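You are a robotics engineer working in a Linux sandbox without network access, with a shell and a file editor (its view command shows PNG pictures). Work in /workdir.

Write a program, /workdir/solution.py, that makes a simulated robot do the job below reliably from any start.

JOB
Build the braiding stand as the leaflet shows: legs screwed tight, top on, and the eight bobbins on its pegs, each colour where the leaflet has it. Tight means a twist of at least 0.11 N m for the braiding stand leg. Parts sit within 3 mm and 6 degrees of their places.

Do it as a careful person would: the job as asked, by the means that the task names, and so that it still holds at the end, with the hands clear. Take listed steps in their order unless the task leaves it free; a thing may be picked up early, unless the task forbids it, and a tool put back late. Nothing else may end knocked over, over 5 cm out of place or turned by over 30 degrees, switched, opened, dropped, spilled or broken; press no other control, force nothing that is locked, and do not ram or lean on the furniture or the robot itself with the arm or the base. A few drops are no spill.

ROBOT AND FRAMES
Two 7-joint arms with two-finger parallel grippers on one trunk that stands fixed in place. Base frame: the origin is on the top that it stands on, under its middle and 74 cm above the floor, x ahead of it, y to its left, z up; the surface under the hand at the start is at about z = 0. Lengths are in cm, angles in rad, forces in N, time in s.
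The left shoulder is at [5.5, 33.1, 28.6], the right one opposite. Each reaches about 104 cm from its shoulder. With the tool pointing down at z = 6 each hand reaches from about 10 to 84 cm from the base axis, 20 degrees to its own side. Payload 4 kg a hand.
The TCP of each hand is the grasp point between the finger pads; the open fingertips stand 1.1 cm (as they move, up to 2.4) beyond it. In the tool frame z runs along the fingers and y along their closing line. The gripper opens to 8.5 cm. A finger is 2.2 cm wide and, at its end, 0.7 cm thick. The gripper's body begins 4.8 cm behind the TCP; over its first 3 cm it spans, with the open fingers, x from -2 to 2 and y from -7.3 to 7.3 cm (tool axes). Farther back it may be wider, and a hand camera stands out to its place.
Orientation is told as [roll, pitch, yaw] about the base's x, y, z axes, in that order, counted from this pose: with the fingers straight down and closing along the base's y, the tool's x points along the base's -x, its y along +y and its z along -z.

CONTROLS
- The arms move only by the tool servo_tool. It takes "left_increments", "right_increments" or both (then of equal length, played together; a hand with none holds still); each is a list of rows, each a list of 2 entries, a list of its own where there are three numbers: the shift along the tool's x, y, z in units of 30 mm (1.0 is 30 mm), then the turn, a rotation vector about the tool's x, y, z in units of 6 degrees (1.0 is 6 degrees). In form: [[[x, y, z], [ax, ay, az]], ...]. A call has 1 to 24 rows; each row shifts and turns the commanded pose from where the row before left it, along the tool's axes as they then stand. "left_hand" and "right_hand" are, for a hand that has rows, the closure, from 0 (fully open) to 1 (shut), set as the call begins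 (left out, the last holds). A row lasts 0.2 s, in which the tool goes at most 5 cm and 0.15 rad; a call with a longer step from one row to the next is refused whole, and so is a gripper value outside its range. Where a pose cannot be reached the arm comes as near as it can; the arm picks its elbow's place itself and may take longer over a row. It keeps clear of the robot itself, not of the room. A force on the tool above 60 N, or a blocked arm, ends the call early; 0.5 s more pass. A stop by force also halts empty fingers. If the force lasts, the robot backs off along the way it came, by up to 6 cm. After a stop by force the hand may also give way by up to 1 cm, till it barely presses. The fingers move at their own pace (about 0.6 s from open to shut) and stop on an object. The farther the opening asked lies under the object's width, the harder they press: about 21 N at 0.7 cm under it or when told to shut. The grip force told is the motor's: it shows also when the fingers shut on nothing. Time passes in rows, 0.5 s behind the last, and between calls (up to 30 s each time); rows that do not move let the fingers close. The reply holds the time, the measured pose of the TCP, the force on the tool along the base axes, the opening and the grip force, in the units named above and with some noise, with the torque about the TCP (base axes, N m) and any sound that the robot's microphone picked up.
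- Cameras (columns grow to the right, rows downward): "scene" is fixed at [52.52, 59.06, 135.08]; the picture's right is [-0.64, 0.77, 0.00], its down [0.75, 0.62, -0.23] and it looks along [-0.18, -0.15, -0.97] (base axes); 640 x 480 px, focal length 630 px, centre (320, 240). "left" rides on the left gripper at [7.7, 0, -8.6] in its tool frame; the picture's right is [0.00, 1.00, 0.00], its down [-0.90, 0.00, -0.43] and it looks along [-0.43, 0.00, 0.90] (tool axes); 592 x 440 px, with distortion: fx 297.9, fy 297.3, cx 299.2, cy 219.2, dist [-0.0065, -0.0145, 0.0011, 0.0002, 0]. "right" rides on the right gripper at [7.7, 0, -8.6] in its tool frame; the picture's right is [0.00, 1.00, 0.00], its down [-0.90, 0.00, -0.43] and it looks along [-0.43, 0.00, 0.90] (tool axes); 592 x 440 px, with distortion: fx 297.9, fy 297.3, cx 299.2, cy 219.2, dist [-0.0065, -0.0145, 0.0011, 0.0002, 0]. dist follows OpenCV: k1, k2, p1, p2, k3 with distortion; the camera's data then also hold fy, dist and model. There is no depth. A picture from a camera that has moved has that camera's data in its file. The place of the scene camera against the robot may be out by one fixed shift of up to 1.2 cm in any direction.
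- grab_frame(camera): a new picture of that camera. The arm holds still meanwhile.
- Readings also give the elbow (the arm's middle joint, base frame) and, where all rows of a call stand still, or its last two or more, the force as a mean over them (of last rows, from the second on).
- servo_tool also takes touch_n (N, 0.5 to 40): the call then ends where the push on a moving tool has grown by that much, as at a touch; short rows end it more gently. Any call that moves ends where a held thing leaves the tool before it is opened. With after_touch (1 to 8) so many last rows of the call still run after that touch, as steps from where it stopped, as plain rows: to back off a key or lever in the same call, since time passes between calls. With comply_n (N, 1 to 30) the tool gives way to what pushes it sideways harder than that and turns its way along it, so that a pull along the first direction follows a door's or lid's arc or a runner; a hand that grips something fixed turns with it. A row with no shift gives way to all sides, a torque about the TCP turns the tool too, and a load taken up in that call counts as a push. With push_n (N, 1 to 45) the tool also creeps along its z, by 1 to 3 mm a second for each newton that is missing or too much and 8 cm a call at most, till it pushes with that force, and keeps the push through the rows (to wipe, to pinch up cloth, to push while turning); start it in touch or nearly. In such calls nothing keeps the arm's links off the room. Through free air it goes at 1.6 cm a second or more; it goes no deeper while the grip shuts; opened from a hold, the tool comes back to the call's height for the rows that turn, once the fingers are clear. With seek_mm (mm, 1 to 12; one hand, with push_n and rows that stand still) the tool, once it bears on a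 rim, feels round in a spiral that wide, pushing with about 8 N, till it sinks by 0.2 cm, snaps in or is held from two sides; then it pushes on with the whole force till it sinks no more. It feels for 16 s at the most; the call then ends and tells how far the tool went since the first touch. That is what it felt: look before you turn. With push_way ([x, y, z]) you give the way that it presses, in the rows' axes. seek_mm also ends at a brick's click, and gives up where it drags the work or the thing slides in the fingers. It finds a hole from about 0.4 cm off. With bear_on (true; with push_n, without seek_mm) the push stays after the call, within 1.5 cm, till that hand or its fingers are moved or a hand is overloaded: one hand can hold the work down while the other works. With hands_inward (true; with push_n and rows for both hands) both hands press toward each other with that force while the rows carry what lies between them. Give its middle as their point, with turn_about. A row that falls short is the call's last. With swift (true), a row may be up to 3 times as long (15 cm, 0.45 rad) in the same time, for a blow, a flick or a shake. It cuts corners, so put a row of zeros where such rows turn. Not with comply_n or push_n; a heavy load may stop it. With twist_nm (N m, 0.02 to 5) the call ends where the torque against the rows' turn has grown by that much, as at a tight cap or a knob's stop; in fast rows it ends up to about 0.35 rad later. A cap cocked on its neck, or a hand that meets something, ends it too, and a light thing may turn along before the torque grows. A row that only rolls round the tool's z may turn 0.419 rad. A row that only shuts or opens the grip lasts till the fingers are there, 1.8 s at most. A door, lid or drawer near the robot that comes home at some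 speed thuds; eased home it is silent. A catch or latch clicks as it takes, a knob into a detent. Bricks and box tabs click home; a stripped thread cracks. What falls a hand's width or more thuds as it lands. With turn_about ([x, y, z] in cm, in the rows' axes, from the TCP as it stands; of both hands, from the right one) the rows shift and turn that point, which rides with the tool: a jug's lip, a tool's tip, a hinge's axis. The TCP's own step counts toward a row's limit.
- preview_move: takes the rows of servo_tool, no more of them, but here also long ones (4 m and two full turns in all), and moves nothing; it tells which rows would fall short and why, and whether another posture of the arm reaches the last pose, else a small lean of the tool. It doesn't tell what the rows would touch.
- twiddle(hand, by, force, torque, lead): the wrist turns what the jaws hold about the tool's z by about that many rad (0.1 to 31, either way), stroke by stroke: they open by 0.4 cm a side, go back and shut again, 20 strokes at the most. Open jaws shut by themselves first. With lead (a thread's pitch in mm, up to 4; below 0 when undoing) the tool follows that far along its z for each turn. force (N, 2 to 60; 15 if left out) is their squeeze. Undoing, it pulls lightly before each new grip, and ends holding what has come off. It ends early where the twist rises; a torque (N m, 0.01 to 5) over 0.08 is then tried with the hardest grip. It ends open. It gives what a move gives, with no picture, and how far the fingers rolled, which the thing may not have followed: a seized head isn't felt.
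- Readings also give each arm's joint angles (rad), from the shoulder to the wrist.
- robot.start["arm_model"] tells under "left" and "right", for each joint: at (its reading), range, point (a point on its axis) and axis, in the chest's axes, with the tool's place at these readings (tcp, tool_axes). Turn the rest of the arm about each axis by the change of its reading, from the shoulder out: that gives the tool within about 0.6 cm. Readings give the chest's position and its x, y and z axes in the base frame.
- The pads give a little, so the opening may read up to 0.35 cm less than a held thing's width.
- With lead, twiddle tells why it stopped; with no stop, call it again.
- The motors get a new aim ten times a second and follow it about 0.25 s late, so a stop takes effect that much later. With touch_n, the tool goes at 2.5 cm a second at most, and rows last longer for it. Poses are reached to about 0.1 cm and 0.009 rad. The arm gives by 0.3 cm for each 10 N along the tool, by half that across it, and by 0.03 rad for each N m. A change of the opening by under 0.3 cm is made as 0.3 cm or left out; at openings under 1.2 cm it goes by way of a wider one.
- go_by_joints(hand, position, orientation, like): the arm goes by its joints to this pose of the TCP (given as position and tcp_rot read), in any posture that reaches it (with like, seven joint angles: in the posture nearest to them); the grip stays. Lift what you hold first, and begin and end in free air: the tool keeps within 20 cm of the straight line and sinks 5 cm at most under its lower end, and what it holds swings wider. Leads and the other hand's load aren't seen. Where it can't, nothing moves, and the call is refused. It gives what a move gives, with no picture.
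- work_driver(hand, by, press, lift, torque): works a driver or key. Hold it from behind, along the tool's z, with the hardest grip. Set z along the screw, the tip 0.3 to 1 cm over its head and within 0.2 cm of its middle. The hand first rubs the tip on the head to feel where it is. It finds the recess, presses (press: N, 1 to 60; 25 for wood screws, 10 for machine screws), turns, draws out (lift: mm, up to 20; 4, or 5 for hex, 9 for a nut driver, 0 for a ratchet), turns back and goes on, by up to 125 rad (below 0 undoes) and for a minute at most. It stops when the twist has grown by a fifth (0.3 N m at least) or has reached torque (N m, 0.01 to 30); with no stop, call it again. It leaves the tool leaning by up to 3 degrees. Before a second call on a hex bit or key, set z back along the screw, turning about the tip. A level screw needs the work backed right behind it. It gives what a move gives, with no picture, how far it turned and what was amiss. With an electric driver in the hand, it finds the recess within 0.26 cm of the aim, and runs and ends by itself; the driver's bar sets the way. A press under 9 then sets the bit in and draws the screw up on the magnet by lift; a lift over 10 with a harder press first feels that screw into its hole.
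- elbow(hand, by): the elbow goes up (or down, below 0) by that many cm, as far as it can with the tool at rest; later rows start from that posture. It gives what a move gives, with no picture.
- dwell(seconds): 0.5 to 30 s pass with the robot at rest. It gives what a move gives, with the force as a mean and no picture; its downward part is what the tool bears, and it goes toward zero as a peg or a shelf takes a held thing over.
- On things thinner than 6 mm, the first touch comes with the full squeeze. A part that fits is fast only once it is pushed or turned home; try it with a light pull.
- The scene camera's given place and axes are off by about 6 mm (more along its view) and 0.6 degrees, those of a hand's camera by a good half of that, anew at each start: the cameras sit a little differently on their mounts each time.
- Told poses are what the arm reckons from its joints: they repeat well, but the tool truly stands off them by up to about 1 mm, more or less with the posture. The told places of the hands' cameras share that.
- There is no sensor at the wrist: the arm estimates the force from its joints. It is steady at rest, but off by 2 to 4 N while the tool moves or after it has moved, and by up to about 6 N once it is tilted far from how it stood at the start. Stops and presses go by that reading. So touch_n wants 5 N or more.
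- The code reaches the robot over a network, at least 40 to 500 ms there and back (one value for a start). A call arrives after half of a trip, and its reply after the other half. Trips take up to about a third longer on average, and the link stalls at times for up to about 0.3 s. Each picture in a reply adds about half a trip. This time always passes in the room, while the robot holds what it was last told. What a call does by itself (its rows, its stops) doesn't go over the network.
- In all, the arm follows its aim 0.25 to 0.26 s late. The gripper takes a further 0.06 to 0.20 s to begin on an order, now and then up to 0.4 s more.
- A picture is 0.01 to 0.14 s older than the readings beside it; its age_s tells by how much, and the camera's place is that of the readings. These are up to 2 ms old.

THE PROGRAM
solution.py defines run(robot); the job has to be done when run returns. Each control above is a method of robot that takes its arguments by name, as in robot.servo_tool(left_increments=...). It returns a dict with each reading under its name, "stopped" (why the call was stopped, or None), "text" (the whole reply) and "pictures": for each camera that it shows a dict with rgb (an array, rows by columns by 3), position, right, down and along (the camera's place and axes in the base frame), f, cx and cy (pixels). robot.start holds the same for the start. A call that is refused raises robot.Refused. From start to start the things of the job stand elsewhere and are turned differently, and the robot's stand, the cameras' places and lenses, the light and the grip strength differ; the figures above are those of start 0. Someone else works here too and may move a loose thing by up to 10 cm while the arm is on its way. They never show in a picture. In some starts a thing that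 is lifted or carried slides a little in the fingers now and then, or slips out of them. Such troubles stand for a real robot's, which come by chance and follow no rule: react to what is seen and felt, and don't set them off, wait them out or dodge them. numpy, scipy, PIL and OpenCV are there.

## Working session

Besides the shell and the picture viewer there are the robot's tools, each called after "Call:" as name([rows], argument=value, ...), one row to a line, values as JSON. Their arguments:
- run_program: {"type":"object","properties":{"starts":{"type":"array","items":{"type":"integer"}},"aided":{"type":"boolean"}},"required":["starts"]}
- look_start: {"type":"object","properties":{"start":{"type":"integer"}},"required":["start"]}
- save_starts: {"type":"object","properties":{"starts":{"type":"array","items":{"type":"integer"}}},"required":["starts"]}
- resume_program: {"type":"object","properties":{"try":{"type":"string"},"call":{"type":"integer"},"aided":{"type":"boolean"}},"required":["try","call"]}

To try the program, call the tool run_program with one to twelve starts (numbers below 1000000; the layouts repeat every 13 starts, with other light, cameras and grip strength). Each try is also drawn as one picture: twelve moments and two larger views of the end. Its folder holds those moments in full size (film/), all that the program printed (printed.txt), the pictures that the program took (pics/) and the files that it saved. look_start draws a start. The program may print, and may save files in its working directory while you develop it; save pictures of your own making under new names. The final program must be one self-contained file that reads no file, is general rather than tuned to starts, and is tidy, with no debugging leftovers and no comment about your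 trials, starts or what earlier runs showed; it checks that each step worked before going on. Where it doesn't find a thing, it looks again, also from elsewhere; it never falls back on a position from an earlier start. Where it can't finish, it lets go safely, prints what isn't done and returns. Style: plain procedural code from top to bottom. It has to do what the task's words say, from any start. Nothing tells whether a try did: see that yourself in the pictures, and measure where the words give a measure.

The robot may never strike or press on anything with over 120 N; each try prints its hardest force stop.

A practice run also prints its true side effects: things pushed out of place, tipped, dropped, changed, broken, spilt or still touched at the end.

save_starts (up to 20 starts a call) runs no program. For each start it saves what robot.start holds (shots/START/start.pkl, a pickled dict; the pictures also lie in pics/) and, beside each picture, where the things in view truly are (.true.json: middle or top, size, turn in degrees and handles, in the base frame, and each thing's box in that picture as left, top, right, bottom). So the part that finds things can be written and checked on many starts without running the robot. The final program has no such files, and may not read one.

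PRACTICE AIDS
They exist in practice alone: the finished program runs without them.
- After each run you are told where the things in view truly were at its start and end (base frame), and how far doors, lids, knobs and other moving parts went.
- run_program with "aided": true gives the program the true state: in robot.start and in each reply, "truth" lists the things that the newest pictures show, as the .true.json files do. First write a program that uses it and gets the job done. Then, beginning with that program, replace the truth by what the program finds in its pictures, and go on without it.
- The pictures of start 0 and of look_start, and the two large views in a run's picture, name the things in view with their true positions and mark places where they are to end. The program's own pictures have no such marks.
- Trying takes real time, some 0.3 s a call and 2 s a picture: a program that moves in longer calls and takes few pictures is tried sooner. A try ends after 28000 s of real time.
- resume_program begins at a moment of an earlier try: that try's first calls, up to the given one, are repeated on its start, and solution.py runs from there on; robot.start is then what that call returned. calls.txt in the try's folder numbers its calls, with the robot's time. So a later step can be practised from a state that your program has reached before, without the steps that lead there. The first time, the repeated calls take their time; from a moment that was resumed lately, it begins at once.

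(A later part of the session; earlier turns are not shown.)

```bash
cd /workdir; cat src/d_see.py src/e_find.py
```

```text
# ---------------------------------------------------------------- seeing

def look(job):
    """Take a picture with the left hand's camera and prepare its colours and edges."""
    picture = job.robot.grab_frame(camera="left")["pictures"]["left"]
    rgb = cv2.GaussianBlur(picture["rgb"].astype(np.float32), (0, 0), 0.7) + 1
    if job.grey is None:
        job.grey = np.median((rgb / rgb.mean(2, keepdims=True))[:260].reshape(-1, 3), axis=0)
    rgb /= job.grey * np.percentile(rgb[:260], 70)
    hue, saturation, value = cv2.split(cv2.cvtColor(rgb, cv2.COLOR_RGB2HSV))
    colours = {name: (((hue - low) % 360 < high - low) & (saturation > least) & (value > 0.16)).astype(np.float32)
               for name, (low, high, least) in HUES.items()}
    tone = np.log(rgb + 0.15)
    tone = 2 * tone - 1.3 * tone.mean(2, keepdims=True)
    across, down = cv2.Sobel(tone, -1, 1, 0) / 4, cv2.Sobel(tone, -1, 0, 1) / 4
    edges = np.dstack([(across ** 2 - down ** 2).sum(2), 2 * (across * down).sum(2)])
    edges /= (across ** 2 + down ** 2).sum(2, keepdims=True) + FAINT ** 2
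    view = SimpleNamespace(picture=picture, colours=colours, value=value, tone=tone, edges=edges)
    aim(view, job.mount)
    place, axes = tool_pose(job)
    half, tip = job.reading["left_opening"] / 2, fingertip(job.reading["left_opening"])
    hand = ((value < 0.5) & (saturation < 0.3)).astype(np.uint8)
    hand[:int(project(view, place + 2.6 * axes[:, 2] + 1.1 * axes[:, 0])[1])] = 0
    for side in (-1, 1):
        pad = [(x, side * (half + y), tip - z) for x in (-1.1, 1.1) for y in (0.1, 0.8) for z in (0, 3.8)]
        cv2.fillConvexPoly(hand, cv2.convexHull(project(view, place + pad @ axes.T).astype(np.int32)), 1)
    hand[[0, -1]] = hand[:, [0, -1]] = 1
    view.open = 1 - cv2.dilate(cv2.morphologyEx(hand, cv2.MORPH_CLOSE, np.ones((7, 7))), np.ones((5, 5))).astype(np.float32)
    return view


def aim(view, mount):
    """Set the view's place and axes: as told, put right by the error of the camera's mount."""
    told = np.array([view.picture[name] for name in ("right", "down", "along")]).T
    view.place, view.axes = view.picture["position"] + told @ mount[:3], told @ turn(mount[3:])


def project(view, points):
    lens, seen = view.picture, (points - view.place) @ view.axes
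    x, y = (seen[..., k] / seen[..., 2].clip(0.5) for k in (0, 1))
    k1, k2, p1, p2, k3 = lens["dist"]
    r2 = (x * x + y * y).clip(0, 2)
    gain = 1 + r2 * (k1 + r2 * (k2 + r2 * k3))
    pixels = np.stack([lens["f"] * (x * gain + 2 * p1 * x * y + p2 * (r2 + 2 * x * x)) + lens["cx"],
                       lens["fy"] * (y * gain + 2 * p2 * x * y + p1 * (r2 + 2 * y * y)) + lens["cy"]], -1)
    return np.where(seen[..., 2:] > 0.5, pixels, -999)


def sample(image, pixels):
    flat = np.resize(pixels.astype(np.float32), (pixels.size // 2000 + 1, 1000, 2))
    values = cv2.remap(image, flat, None, cv2.INTER_LINEAR).reshape(-1, *image.shape[2:])
    return values[:pixels.size // 2].reshape(*pixels.shape[:-1], *image.shape[2:])


def hidden(points, eye, posts):
    """Which points lie behind a post, as seen from the eye."""
    x, y, z = np.ascontiguousarray(points.reshape(-1, 3).T, np.float32)
    dx, dy, dz = np.ascontiguousarray((eye - points).reshape(-1, 3).T + 1e-5, np.float32)
    level, behind = dx * dx + dy * dy + 1e-12, np.zeros(len(x), bool)
    passing = x * dy - y * dx
    for post_x, post_y, radius, bottom, top in np.array(posts, np.float32):
        if top - bottom > 0.1:
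            k = np.flatnonzero((post_x * dy - post_y * dx - passing) ** 2 < radius ** 2 * level)
            off_x, off_y = post_x - x[k], post_y - y[k]
            ends = (bottom + 0.03 - z[k]) / dz[k], (top - 0.03 - z[k]) / dz[k]
            first, last = np.minimum(*ends).clip(0, 1), np.maximum(*ends).clip(0, 1)
            nearest = ((off_x * dx[k] + off_y * dy[k]) / level[k]).clip(first, last)
            behind[k] |= (last > first) & (np.hypot(nearest * dx[k] - off_x, nearest * dy[k] - off_y) < radius - 0.02)
    return behind.reshape(points.shape[:-1])


def outline(view, shape, places, axes, posts):
    """Points on the edges of a shape at each of its poses, their pixels, their normals and how much each counts."""
    eye = ((view.place - places)[:, None] @ axes)
    points, steps = [], []
    for x, y, radius, bottom, top in shape:
        round_about = heading(np.linspace(0, 2 * np.pi, int(14 + 9 * radius), endpoint=False))
        for z in {bottom, top}:
            points.append(0 * eye + [x, y, z] + radius * round_about)
            steps.append(0 * eye + np.cross(UP, round_about) * 2 * np.pi * radius / len(round_about))
        if top - bottom > 1:
            heights, step = np.linspace(bottom + 0.2, top - 0.2, int(4 + 1.5 * (top - bottom)), retstep=True)
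            toward = np.arctan2(eye[..., 1] - y, eye[..., 0] - x)
            aside = np.arccos(radius / np.hypot(eye[..., 0] - x, eye[..., 1] - y).clip(radius))
            for side in (-1, 1):
                points.append([x, y, 0] + radius * heading(toward + side * aside) + heights[:, None] * UP)
                steps.append(0 * points[-1] + step * UP * (aside[..., None] > 0))
    points, steps = np.concatenate(points, 1), np.concatenate(steps, 1)
    counts = ~hidden(points, eye, shape)
    points, steps = places[:, None] + points @ axes.transpose(0, 2, 1), steps @ axes.transpose(0, 2, 1)
    pixels = project(view, points)
    along = (project(view, points + 0.01 * steps) - pixels) * 100
    length = np.linalg.norm(along, axis=-1) + 1e-9
    counts = counts * ~hidden(points, view.place, posts) * (sample(view.open, pixels) > 0.99) * (length / 3).clip(0, 1)
    return points, pixels, along[..., ::-1] * [1, -1] / length[..., None], counts


def match(views, shape, places, axes, posts, blur):
    """How well the edges in the views bear out each pose, from about 0 to 1."""
    axes = np.broadcast_to(axes, (len(places), 3, 3))
    score, total = 0, 8
    for view in views:
        _, pixels, normals, counts = outline(view, shape, places, axes, posts)
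        edges = sample(cv2.GaussianBlur(view.edges, (0, 0), blur), pixels)
        x, y = normals[..., 0], normals[..., 1]
        score, total = score + (counts * (edges[..., 0] * (x * x - y * y) + edges[..., 1] * 2 * x * y)).sum(1), total + counts.sum(1)
    return score / total


def fit(job, views, shape, place, axes, spread, posts, reaches=(6, 3, 2), with_mount=False):
    """Draw a shape onto the edges in the views; `spread` tells how far it may shift and turn.

    Gives the pose, the share of its edges that were found, and how many edge points were in sight."""
    scale = np.array([*spread, *with_mount * np.array([0.4, 0.4, 0.4, 0.008, 0.008, 0.008])])
    gone = np.zeros(12)
    for reach in reaches:
        offsets, parts = np.arange(-reach - 1.5, reach + 1.6, 0.5), []
        for view in views:
            points, pixels, normals, counts = (a[0] for a in outline(view, shape, place[None], axes[None], posts))
            points, pixels, normals, counts = (a[counts > 0] for a in (points, pixels, normals, counts))
            tones = sample(view.tone, pixels[:, None] + offsets[:, None] * normals[:, None])
            seen = (points - view.place) @ view.axes
            slope = np.column_stack([normals, -(normals * seen[:, :2]).sum(1) / seen[:, 2]]) * view.picture["f"] / seen[:, 2:]
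            turned = slope @ view.axes.T
            parts.append((np.linalg.norm(tones[:, 4:] - tones[:, :-4], axis=2), counts,
                          np.hstack([turned, np.cross(points - place, turned), -slope, -np.cross(seen, slope)]) * scale))
        steps, counts, slopes = (np.concatenate(a) for a in zip(*parts))
        before, peak, after = steps[:, :-2], steps[:, 1:-1], steps[:, 2:]
        strength = (peak > before) * (peak >= after) * peak ** 2 / (peak ** 2 + FAINT ** 2)
        at = offsets[3:-3] + 0.25 * ((after - before) / (2 * peak - before - after).clip(1e-6)).clip(-1, 1)
        change = np.zeros(12)
        for width in np.geomspace(reach / 2, max(reach / 6, 0.6), 7):
            pull = strength * np.exp(-0.5 * ((at - (slopes @ change)[:, None]) / width) ** 2)
            weight = counts / (pull.sum(1) + 0.3)
            change = np.linalg.solve((slopes.T * weight * pull.sum(1)) @ slopes + 2 * np.eye(12),
                                     slopes.T @ (weight * (pull * at).sum(1)) - 2 * gone)
        gone += change
        place, axes = place + (change * scale)[:3], turn((change * scale)[3:6]) @ axes
        if with_mount:
            job.mount = job.mount + (change * scale)[6:]
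            for view in views:
                aim(view, job.mount)
    found = (strength * (abs(at - (slopes @ change)[:, None]) < 1)).max(1)
    return SimpleNamespace(place=place, axes=axes, found=counts @ found / (counts.sum() + 1), sight=counts.sum())

# ---------------------------------------------------------------- finding

def share(views, colour, points, posts):
    """How often the views show this colour at these points, and how often they show the points at all."""
    hits, sight = 0, 0
    for view in views:
        pixels = project(view, points)
        seen = sample(view.open, pixels) * ~hidden(points, view.place, posts)
        hits, sight = hits + seen * sample(view.colours[colour], pixels), sight + seen
    return hits / (sight + 1e-6), sight


def tint(views, thing, places, axes, posts):
    """The share of a thing's core that shows its colour, for each of these poses."""
    shown, sight = share(views, thing.colour, places[:, None] + thing.part.core @ axes.transpose(0, 2, 1), posts)
    return ((shown * sight).sum(1) + 1) / (sight.sum(1) + 2)


def band(image, inner, outer):
    """The mean of a map of the table over a ring round each place."""
    steps = np.arange(-int(outer / CELL), int(outer / CELL) + 1) * CELL
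    kernel = (np.hypot(steps, steps[:, None]) >= inner) & (np.hypot(steps, steps[:, None]) <= outer)
    return cv2.filter2D(image.astype(np.float32), -1, kernel / kernel.sum(), borderType=cv2.BORDER_CONSTANT)


def peaks(score, least, apart, count):
    """The table's best places by this score, the best first."""
    score, places = score.copy(), []
    while len(places) < count and score.max() > least:
        places.append(TABLE[np.unravel_index(score.argmax(), score.shape)].copy())
        score[np.linalg.norm(TABLE - places[-1], axis=2) < apart] = least
    return places


def bare(posts):
    """A map of where none of the posts stands on the table."""
    return np.all([np.hypot(TABLE[..., 0] - x, TABLE[..., 1] - y) > radius for x, y, radius, _, _ in posts], axis=0)


def best_views(views, point, posts):
    """The three views that show a place best."""
    def worth(view):
        return share([view], "wood", patch(point, 3, 1), posts)[1].mean() / np.linalg.norm(view.place - point)

    return sorted(views, key=worth)[-3:]


def spin(views, shape, place, axes, turns, posts):
    """The axes, turned about their own z by at most `turns`, that fit the views best."""
    options = axes @ turn(np.arange(-turns, turns + 0.01, 0.035)[:, None] * UP)
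    return options[match(views, shape, np.tile(place, (len(options), 1)), options, posts, 1.5).argmax()]


def foot_shape(job):
    """The foot with all that is on it."""
    shape = [(0, 0, FOOT_R, 0.1, FOOT_H - 0.1)]
    shape += [(x, y, radius, FOOT_H, FOOT_H) for k, (x, y, _) in enumerate(LEG.seats) for radius in (0.45, 0.79)
              if ("leg", k) not in job.built]
    shape += [(x, y, PEG_R, z, PEG_TOP - 0.15) for k, (x, y, z) in enumerate(BOBBIN.seats)
              if ("bobbin", k) not in job.built]
    shape += [post + [x, y, 0, z, z] for part in (LEG, BOBBIN, TOP) for k, (x, y, z) in enumerate(part.seats)
              for post in part.shape[:4] if (part.name, k) in job.built]
    return np.array(shape)


def fit_foot(job, views, foot, turns, reach, least):
    """The foot near this pose, or None if less than the share `least` of its edges shows."""
    shape, doubt = foot_shape(job), 0.0 if job.mount.any() else 1.0
    posts = [*obstacles(supposing(job, foot=None)), *(posts_of(load(job)) if job.held else [])]
    rim = fit(job, views, shape[:1], foot.place, UPRIGHT, (1, 1, doubt, 0, 0, 0),
              [*posts, *obstacles(supposing(job, foot=foot))[4:]], (reach, reach / 2))
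    axes = spin(views, shape[1:], rim.place, foot.axes, turns, posts)
    foot = fit(job, views, shape, rim.place, axes, (0.5, 0.5, doubt, 0, 0, 0.05), posts, (5, 3, 2))
    print("foot", round(foot.found, 2), round(foot.sight), round(rim.found, 2), foot.place.round(2), round(np.degrees(bearing_of(foot.axes[:, 0])), 1))  # dev
    return supposing(foot, place=foot.place * [1, 1, 0]) if foot.found > least and foot.sight > 60 else None


def find_foot(job, views):
    """Search the whole table for the foot."""
    wood = share(views, "wood", TABLE + FOOT_H * UP, obstacles(job)[:3])[0]
    axes = job.foot.axes if job.foot else UPRIGHT
    for place in peaks(band(wood, 0, FOOT_R - 0.5) - band(wood, FOOT_R + 0.6, FOOT_R + 2), 0.25, 2, 4):
        foot = fit_foot(job, views, SimpleNamespace(place=place, axes=axes), np.pi / 4, 14, 0.42)
        if foot:
            return foot
    return None


def calibrate(job, views):
    """Work out how the camera truly sits on the hand from views of the foot from several sides."""
    job.foot = fit(job, views, foot_shape(job), job.foot.place, job.foot.axes, (1, 1, 0, 0, 0, 0.1),
                   obstacles(supposing(job, foot=None)), (14, 10, 6, 4, 3, 2, 2), with_mount=True)
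    print("calibrate", round(job.foot.found, 2), job.mount.round(3))  # dev
    if job.foot.found < 0.45:
        job.mount = np.zeros(6)
        raise Trouble("the views of the foot do not agree")


def resting_poses(part, middles, floors, leans, sides):
    """The poses in which a part rests on one of the floors, leaning by these angles (degrees) to so many sides."""
    axes = turn([np.radians(lean) * heading(2 * np.pi * k / sides) for lean in leans for k in range(sides if lean else 1)])
    rise = abs(axes[:, 2, 2]).clip(0, 1)
    heights = np.array(floors)[:, None] + (part.high - part.low) / 2 * rise + part.radius * np.sqrt(1 - rise ** 2)
    places = (middles * [1, 1, 0])[:, None, None] + heights[..., None] * UP - (part.low + part.high) / 2 * axes[:, :, 2]
    return places.reshape(-1, 3), np.broadcast_to(axes, (*places.shape, 3)).reshape(-1, 3, 3)


def slide(views, leg, posts):
    """A leg's pose, slid along its axis or turned end for end, at which its ends show most plainly."""
    options = []
    for way in [leg] if leg.axes[2, 2] > 0.5 else [leg, turned_over(leg)]:
        places = way.place + np.arange(-6.6, 6.7, 0.2)[:, None] * way.axes[:, 2]
        edges = match(views, LEG.shape, places, way.axes, posts, 1.2)
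        tenon, stud = (share(views, "wood", places + along * way.axes[:, 2], posts)[0] for along in (0.8, LEG.low + 0.5))
        scores = 3 * edges[3:-3] - edges[:-6] - edges[6:] + 0.15 * (tenon - stud)[3:-3] * (leg.axes[2, 2] < 0.5)
        options.append((scores.max(), places[3 + scores.argmax()], way.axes))
    return max(options, key=lambda option: option[0])[1:]


def fit_thing(job, views, thing, places, axes, posts, starts=1, blur=1.2):
    """The thing as it fits the views best, starting from the likeliest of these poses; `found` tells how well."""
    part, axes = thing.part, np.broadcast_to(axes, (len(places), 3, 3))
    tints = tint(views, thing, places, axes, posts)
    likely = np.argsort(-tints)[:1200]
    scores = match(views, part.shape, places[likely], axes[likely], posts, blur) + 0.3 * tints[likely]
    fits = []
    for _ in range(starts):
        best = likely[scores.argmax()]
        seen = supposing(thing, place=places[best], axes=axes[best])
        spread = part.footing if seen.axes[2, 2] > 0.999 else ANY_WAY
        if part is TOP:
            seen = fit(job, views, part.shape[:2], seen.place, seen.axes, spread, posts, (12, 6, 3))
            seen.axes = spin(views, part.shape[2:], seen.place, seen.axes, np.pi / 4, posts)
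        elif part is LEG and len(views) > 1:
            seen = supposing(thing, **vars(fit(job, views, part.shape, seen.place, seen.axes, spread, posts, (3.3 * blur, 3))))
            seen.place, seen.axes = slide(views, seen, posts)
        seen = supposing(thing, **vars(fit(job, views, part.shape, seen.place, seen.axes, spread, posts, (3.3 * blur, 3, 2))))
        seen.shown = tint(views, seen, seen.place[None], seen.axes[None], posts)[0]  # dev
        seen.found *= seen.sight > 30 and tint(views, seen, seen.place[None], seen.axes[None], posts)[0] > 0.48
        fits.append(seen)
        scores[axes[likely, :, 2] @ axes[best, :, 2] > 0.99] -= 1
    seen = max(fits, key=lambda seen: seen.found)
    print(part.name, thing.colour, [round(float(f.found), 2) for f in fits], "tint %.2f" % seen.shown, round(seen.sight), middle(seen).round(2), seen.axes[:, 2].round(2))  # dev
    return seen


def lacking(job, part, colour):
    """How many such parts are neither built in nor known to lie about."""
    built = [k for name, k in job.built if name == part.name and (part is not BOBBIN or job.plan[k] == colour)]
    about = [thing for thing in loose(job, part) if thing.colour == colour]
    return (2 if part is BOBBIN else len(part.seats)) - len(built) - len(about)


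def book(job, thing):
    """Note a thing that was found: as built in if it sits on a seat of its own, else as loose."""
    part = thing.part
    off = np.linalg.norm(seats(job, part) - thing.place, axis=1)
    seat = int(off.argmin())
    near = off[seat] < part.within + (THREAD if part is LEG else 0)
    if near and stands(thing) and (part is not BOBBIN or job.plan[seat] == thing.colour):
        job.built.add((part.name, seat))
    else:
        job.loose.append(thing)


def book_best(job, things, least):
    """Note the best of these fits, as many as are lacking, but none in the place of something else."""
    for thing in sorted(things, key=lambda thing: -thing.found):
        apart = all(np.linalg.norm(middle(thing) - middle(other)) > 2.1 for other in job.loose + built_in(job))
        if thing.found > least and apart and lacking(job, thing.part, thing.colour):
            book(job, thing)


def find_top(job, views):
    """Look for the top: flat or leaning on the table, or else on the legs."""
    top, posts = SimpleNamespace(part=TOP, colour="wood"), obstacles(job)
    wood = share(views, "wood", TABLE + 2.5 * UP, posts[:3])[0] * bare(posts)
    score = band(wood, 2.8, TOP.radius - 0.5) - band(wood, TOP.radius + 0.6, TOP.radius + 2) - band(wood, 0, 1) / 2
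    for centre, floors in [(centre, [0]) for centre in peaks(score, 0.15, 4, 3)] + [(job.foot.place, [SEAT, SEAT + TENON])]:
        if lacking(job, TOP, "wood"):
            poses = resting_poses(TOP, patch(centre, 3.5, 0.7), floors, (0, 9, 18, 27), 10)
            seen_best = best_views(views, centre + floors[0] * UP, posts)
            book_best(job, [fit_thing(job, seen_best, top, *poses, posts, 3, 2.5)], 0.45)


def find_standing_legs(job, views):
    """Look for legs that stand in the rack or in the foot."""
    leg, posts = SimpleNamespace(part=LEG, colour="wood"), obstacles(job)
    wood, sight = share(views, "wood", TABLE[::2, ::2, None] + np.arange(7, 20, 3)[:, None] * UP, posts[:3])
    solid = ((wood * sight).sum(2) > 0.85 * sight.sum(2)) & (sight.sum(2) > 3.5)
    solid = (cv2.resize(solid.astype(np.uint8), TABLE.shape[1::-1]) > 0) & bare(posts[:4])
    score = np.zeros(solid.shape)
    if solid.any():
        score[solid] = match(views, LEG.shape, TABLE[solid] + RACK_SHOULDER * UP, UPRIGHT, posts, 1.5)
    guesses = [place + RACK_SHOULDER * UP for place in peaks(score, 0.1, 2.5, 8)]
    guesses += [seat + THREAD * UP for k, seat in enumerate(seats(job, LEG)) if job.rack and ("leg", k) not in job.built]
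    for _ in range(lacking(job, LEG, "wood")):
        legs = [fit_thing(job, views, leg, patch(guess, 0.4, 0.12), UPRIGHT, obstacles(job)) for guess in guesses]
        best = max(legs, key=lambda leg: leg.found * min(leg.sight, 100), default=None)
        if best is None or best.found < 0.42:
            break
        book(job, best)
        guesses = [leg.place for leg in legs if np.linalg.norm((leg.place - best.place)[:2]) > 2 and leg.found > 0.25]


def find_stray_leg(job, views, height, leans, sides):
    """Look for a leg that leans or lies, with its middle at about this height."""
    leg, posts = SimpleNamespace(part=LEG, colour="wood"), obstacles(job)
    wood = share(views, "wood", TABLE + height * UP, posts)[0] * bare(posts[posts[:, 4] >= height] + [0, 0, 0.5, 0, 0])
    places = peaks(band(wood, 0, 0.8), 0.55, 1.4, 60)
    if places and lacking(job, LEG, "wood"):
        poses = resting_poses(LEG, np.vstack([patch(place, 0.6, 0.55) for place in places]), [0], leans, sides)
        book_best(job, [fit_thing(job, views, leg, *poses, posts, 3, 2.5)], 0.48)


def find_bobbins(job, views, colour, leans, step, least):
    """Look for bobbins on the tray, the table or the foot that lean by about these angles."""
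    bobbin, posts = SimpleNamespace(part=BOBBIN, colour=colour), obstacles(job)
    known = [(*middle(thing)[:2], 3, 0, 0) for thing in job.loose + built_in(job) if thing.part is BOBBIN]
    score = band(share(views, colour, TABLE + 2.8 * UP, posts)[0], 0, 1.8) * bare([*posts[:3], *known])
    fits = []
    for centre in peaks(score, 0.15, 3.2, 4):
        if sum(seen.found > 0.55 for seen in fits) < lacking(job, BOBBIN, colour):
            poses = resting_poses(BOBBIN, patch(centre, 1.6, step), (TRAY_FLOOR / 2, FOOT_H - 0.1), leans, 16)
            fits.append(fit_thing(job, best_views(views, centre + 2 * UP, posts), bobbin, *poses, posts, len(leans), 1.6))
    book_best(job, fits, least)


def take_stock(job, views):
    """Find all that is still needed in these views; give the name of what is missing, or None."""
    groups = [views] if job.mount.any() else [[view] for view in views]
    foot = next(filter(None, (find_foot(job, group) for group in groups)), None)
    if foot is None:
        return "foot"
    job.foot = foot
    if not job.mount.any():
        calibrate(job, views)
    job.loose = []
    if lacking(job, LEG, "wood"):
        find_standing_legs(job, views)
    racked = [leg.place for leg in loose(job, LEG) if leg.place[2] < RACK_SHOULDER + 1]
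    if len(racked) == 4 or not job.rack:
        job.rack = racked
    find_top(job, views)
    for leans, step, least in (([0], 0.3, 0.52), ([0, 22, 90], 0.4, 0.44)):
        for colour in INKS:
            if lacking(job, BOBBIN, colour):
                find_bobbins(job, views, colour, leans, step, least)
    if lacking(job, LEG, "wood"):
        find_stray_leg(job, views, 1.6, (78, 90, 102), 72)
        find_stray_leg(job, views, 11, (5, 10, 16), 16)
    kinds = [(LEG, "wood"), *((BOBBIN, colour) for colour in INKS), (TOP, "wood")]
    print("stock", sorted(job.built), [(t.part.name[0] + t.colour[0], middle(t).round(1).tolist(), round(float(t.axes[2, 2]), 2)) for t in job.loose])  # dev
    return next((part.name for part, colour in kinds if lacking(job, part, colour)), None)


def fit_load(job, view):
    """Measure how the held part lies in the fingers; tell whether it is there."""
    thing = load(job)
    shape, places = thing.part.shape, thing.place + np.arange(-2, 0.5, 0.1)[:, None] * UP
    start = places[match([view], shape, places, thing.axes, [], 1.5).argmax()]
    seen = fit(job, [view], shape, start, thing.axes, thing.part.play, [], (10, 6, 3, 2))
    print("load", round(seen.found, 2), round(seen.sight), (seen.place - thing.place).round(2), np.degrees(seen.axes[:2, 2]).round(1))  # dev
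    if seen.found > 0.35:
        job.held = in_hand(job, supposing(thing, place=seen.place, axes=seen.axes))
    return seen.found > 0.35


def read_plan(view):
    """The colour of each peg, from the leaflet's round picture of the stand from above; None if it is not plain."""
    printed = cv2.morphologyEx(view.colours["wood"].astype(np.uint8), cv2.MORPH_OPEN, np.ones((3, 3)))
    contours = cv2.findContours(printed, cv2.RETR_EXTERNAL, cv2.CHAIN_APPROX_NONE)[0]
    for rim in [cv2.convexHull(contour)[:, 0] for contour in contours if len(contour) > 130]:
        if len(rim) < 12:
            continue
        centre, sizes, angle = cv2.fitEllipse(rim)
        squeeze = turn(np.radians(angle) * UP)[:2, :2] * np.array(sizes) / 2
        if np.linalg.norm(np.linalg.solve(squeeze, (rim - centre).T), axis=0).std() > 0.03 or min(sizes) < 0.6 * max(sizes):
            continue
        right = np.linalg.solve(squeeze, view.axes[1, :2])
        angles = np.arctan2(right[1], right[0]) + np.pi / 2 - (np.arange(120).reshape(8, 15, 1) + 0.5) * np.pi / 60
        tones = sample(view.tone, centre + (np.linspace(0.66, 0.9, 8)[:, None] * heading(angles)[..., :2]) @ squeeze.T).reshape(8, -1, 3)
        tints = (tones - np.median(tones, axis=(0, 1))).mean(1)
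        tints -= tints.mean(1, keepdims=True)
        likeness = tints @ np.array(list(INKS.values())).T / np.linalg.norm(tints, axis=1, keepdims=True)
        plan = [list(INKS)[k] for k in likeness.argmax(1)]
        if likeness.max(1).min() > 0.7 and all(plan.count(name) == 2 for name in INKS):
            return plan
    return None
```

```bash
cd /workdir; cat dev/devrun.py dev/build.py; cat dev/data.py; cat dev/show.py dev/ev.py dev/logrobot.py; ls dev runs | head -150
```

```text
import sys,traceback,time,pickle
from logrobot import LogRobot
def go(g,robot,args):
    real=sys.stdout; f=open('out.txt','w'); R=LogRobot(robot); R.max_calls=1300; R.max_wall=3300
    class W:
        bol=True
        def write(s,t):
            if s.bol and t.strip(): f.write('[%d] '%R.n)
            f.write(t); s.bol=t.endswith('\n'); f.flush()
            if t.startswith(('Trouble','Gave up','The braid','The hand','!!')): s.echo=True
            if getattr(s,'echo',0): real.write(t); s.echo=not s.bol
        def flush(s): pass
    sys.stdout=W()
    attempt=g['attempt']; states={}
    def logged(job,step,*d):
        states[(step.__name__,)+tuple(x for x in d if isinstance(x,int))]=(R.n,pickle.dumps({k:v for k,v in vars(job).items() if k not in('robot','reading')}))
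        pickle.dump(states,open('states.pk','wb')); R.job=job
        return attempt(job,step,*d)
    g['attempt']=logged
    try:
        if args:
            import inject; inject.install(g,R,args)
        g['_run'](R)
    except BaseException: traceback.print_exc(file=f); real.write(traceback.format_exc()[-700:])
    finally: f.write('END t=%s calls=%d wall=%.0f\n'%(R.last['t'],R.n,time.time()-R.t0)); f.flush(); sys.stdout=real
import glob,sys,re
code=''.join(open(f).read().rstrip('\n')+'\n\n\n' for f in sorted(glob.glob('/workdir/src/*.py'))).rstrip('\n')+'\n'
mode=sys.argv[1] if len(sys.argv)>1 else 'dev'
if mode=='final':
    code=''.join(l for l in code.splitlines(True) if not l.rstrip().endswith('# dev'))
else:
    code+='''

_run=run
def run(robot):
    import sys,traceback; sys.path.insert(0,'/workdir/dev')
    import devrun; devrun.go(globals(),robot,%r)
'''%(sys.argv[2:],)
open('/workdir/solution.py','w').write(code); compile(code,'solution.py','exec'); print(len(code.splitlines()),'lines')
import dis,builtins,ast,types
g={}; exec(compile(code,'s','exec'),g); used=set()
def walk(c):
    for i in dis.get_instructions(c):
        if i.opname in('LOAD_GLOBAL','LOAD_NAME'):
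            used.add(i.argval)
            if i.argval not in g and not hasattr(builtins,i.argval) and i.argval!='__name__': print('UNDEFINED',i.argval,'in',c.co_name)
    for k in c.co_consts:
        if isinstance(k,types.CodeType): walk(k)
walk(compile(code,'s','exec')); print('unused:',[k for k in g if k not in used and not k.startswith('__') and k!='run'])
names=[n.name for n in ast.parse(code).body if isinstance(n,ast.FunctionDef)]; print('twice:',{n for n in names if names.count(n)>1}-{'run'})
for f in ast.parse(code).body:
    if isinstance(f,ast.FunctionDef):
        loc={n.id for n in ast.walk(f) if isinstance(n,ast.Name) and isinstance(n.ctx,ast.Store)}|{a.arg for a in f.args.args}
        called={n.func.id for n in ast.walk(f) if isinstance(n,ast.Call) and isinstance(n.func,ast.Name)}
        if loc&called&set(names): print('SHADOW',f.name,loc&called&set(names))
import sys,glob; sys.path.insert(0,'/workdir/dev')
from logrobot import *; from cv import *
import re,os
def frames(run,pat='.'):
    for e in read(run if run.startswith('/') else '/workdir/runs/'+run):
        if e['name']=='grab_frame' and re.search(pat,e['tag'] or e['who'][1]): yield e
R13=['013_start%d'%s for s in range(200,212)]; R12=['012_start%d'%s for s in (100,101,102,103,106,108,109,110)]
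def named(tr,n): return [t for t in tr if t['name'].endswith(n)]
def label(im,s): im=im.copy(); cv2.putText(im,s,(4,16),0,0.55,(255,255,0),1); return im
from layouts import load_src
from types import SimpleNamespace as NS
class Fake:
    def __init__(s): s.e=None
    def grab_frame(s,camera): return {'pictures':{camera:pic(s.e,camera)}}
PLAN=['red','blue','blue','yellow','yellow','green','green','red']
def newjob():
    return NS(robot=Fake(),reading=None,shoulder=np.array([6,33,28.6]),flipped=False,foot=None,loose=[],rack=[],tray=[],built=set(),tight=set(),grey=None,held=None,mount=np.zeros(6),plan=[None]*8)
def view_of(m,job,e):
    job.robot.e=e; job.reading=e['reading']; v=m.look(job); v.truth=e['reply'].get('truth'); v.tag=e['tag']; v.n=e['n']; v.reading=e['reading']; return v
def overlay(m,v,shape,place,axes,posts=(),s=1,im=None,col=(0,255,255)):
    if im is None: im=cv2.resize(v.picture['rgb'],None,fx=s,fy=s,interpolation=cv2.INTER_CUBIC)
    _,px,_,c=m.outline(v,shape,place[None],axes[None],posts)
    for p in px[0][c[0]>0]: cv2.circle(im,tuple(int(x) for x in np.round(((p+0.5)*s-0.5)*8)),6,col,-1,cv2.LINE_AA,3)
    return im
def yawed(m,a): return m.turn([0,0,a])
import sys; sys.path.insert(0,'/workdir/dev')
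from logrobot import *; from cv import *
import re
L=read('/workdir/runs/'+sys.argv[1]); pat=sys.argv[2]; cols=int(sys.argv[3]) if len(sys.argv)>3 else 3; sc=float(sys.argv[4]) if len(sys.argv)>4 else 1
ims=[]
for e in L:
    if e['name']=='grab_frame' and (re.search(pat,e['tag'] or ' '.join(e['who'])) or re.fullmatch(pat,str(e['n']))):
        im=pic(e,e['kw']['camera'])['rgb'].copy(); im=cv2.resize(im,None,fx=sc,fy=sc,interpolation=cv2.INTER_AREA); cv2.putText(im,'%d %s'%(e['n'],e['tag'] or e['who'][1]),(4,16),0,0.55,(255,255,0),1); ims.append(im)
tile(ims[:24],cols,'/workdir/v/a.png'); print(len(ims))
import sys; sys.path.insert(0,'/workdir/dev')
from logrobot import *
def ev(run,a,b,names=('leg','bobbin','top')):
    for e in read('/workdir/runs/'+run):
        if not a<=e['n']<=b: continue
        r=e['reply']
        if 't' in r: print(e['n'],e['who'][1:3],len(e['kw'].get('left_increments',[])),r['t'],r['left_position'],'o',r['left_opening'],r['left_gripper_force'],'F',r['left_contact_force'],[x[:90] for x in extra(r)])
        elif 'truth' in r:
            p=np.array(e['reading']['left_position']); c=[t for t in r['truth'] if t['name'].endswith(names)]
            c.sort(key=lambda t:np.linalg.norm(np.array(t['centre'][:2])-p[:2])); print(e['n'],'PIC',e['tag'],[(t['centre'],t['tilt'],t['yaw'],t['foot_top_z']) for t in c[:1]])
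if __name__=='__main__':
    for s in sys.argv[1:]:
        run,a,b=s.split(':'); print('---',run); ev(run,int(a),int(b))
import pickle, numpy as np, cv2, time, sys
class LogRobot:
    max_calls=700; max_wall=1700
    def __init__(s,robot,first=0):
        s.first=first
        s.r=robot; s.start=robot.start; s.Refused=robot.Refused; s.n=first; s.f=open('log.pk','wb'); s.last=robot.start; s.truth=robot.start.get('truth'); s.t0=time.time(); s.tag=''
        s.dump('start',{},robot.start)
    def dump(s,name,kw,r):
        d=dict(r)
        if d.get('pictures'):
            d['pictures']={k:dict(v,rgb=cv2.imencode('.png',v['rgb'])[1]) for k,v in d['pictures'].items()}
        fr=sys._getframe(2); who=[]
        while fr and len(who)<6: who.append(fr.f_code.co_name); fr=fr.f_back
        pickle.dump(dict(n=s.n,name=name,kw=kw,reply=d,who=who,tag=s.tag,wall=time.time()-s.t0),s.f); s.f.flush()
    def __getattr__(s,name):
        fn=getattr(s.r,name)
        def call(**kw):
            if s.n>s.first+s.max_calls or time.time()-s.t0>s.max_wall: print('WATCHDOG'); raise SystemExit('watchdog')
            r=fn(**kw); s.n+=1
            if 'truth' in r and r.get('pictures'): s.truth=r['truth']
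            if 't' in r: s.last=r
            s.dump(name,kw,r); return r
        return call
def extra(r): return [l for l in r['text'].split('\n') if l and not l.startswith(('left_','right_','chest','t:','left joints','right joints'))]
def read(path):
    out=[]; last=None
    with open(path if path.endswith('.pk') else path+'/log.pk','rb') as f:
        while True:
            try: e=pickle.load(f)
            except Exception: break
            if 't' in e['reply']: last=e['reply']
            e['reading']=last; out.append(e)
    return out
def pic(e,cam='left'):
    p=e['reply']['pictures'][cam]; return dict(p,rgb=cv2.imdecode(p['rgb'],1))
dev:
README_needed
__pycache__
build.py
cv.py
data.py
devrun.py
drv1.py
ev.py
ex.py
final_v1.py
frompics.py
inject.py
kin.py
layouts.py
logrobot.py
reach.py
show.py
src_v1
t409.py
t_cal.py
t_dim.py
t_legs.py
t_plan.py
t_stock.py
t_survey.py
t_track.py
x1.py
x2.py
x3.py

runs:
002_start7
003_start0
004_start0
005_start0
006_start0
007_start0
008_start0
009_start0
010_start0
011_start1
011_start3
012_start100
012_start101
012_start102
012_start103
012_start106
012_start108
012_start109
012_start110
013_start200
013_start201
013_start202
013_start203
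013_start204
013_start205
013_start206
013_start207
013_start208
013_start209
013_start210
013_start211
014_start300
014_start301
014_start302
014_start303
014_start304
014_start305
014_start306
014_start307
014_start308
014_start309
014_start310
014_start311
015_start300
015_start310
016_start400
016_start401
016_start402
016_start403
016_start404
016_start405
016_start406
016_start407
016_start408
016_start409
016_start410
016_start411
017_start411
018_start411
019_start500
019_start501
019_start502
019_start503
019_start504
019_start505
019_start506
019_start507
019_start508
019_start509
019_start510
019_start511
020_start400
020_start411
021_start600
021_start601
021_start602
021_start603
021_start604
021_start605
021_start606
021_start607
021_start608
021_start609
021_start610
021_start611
```

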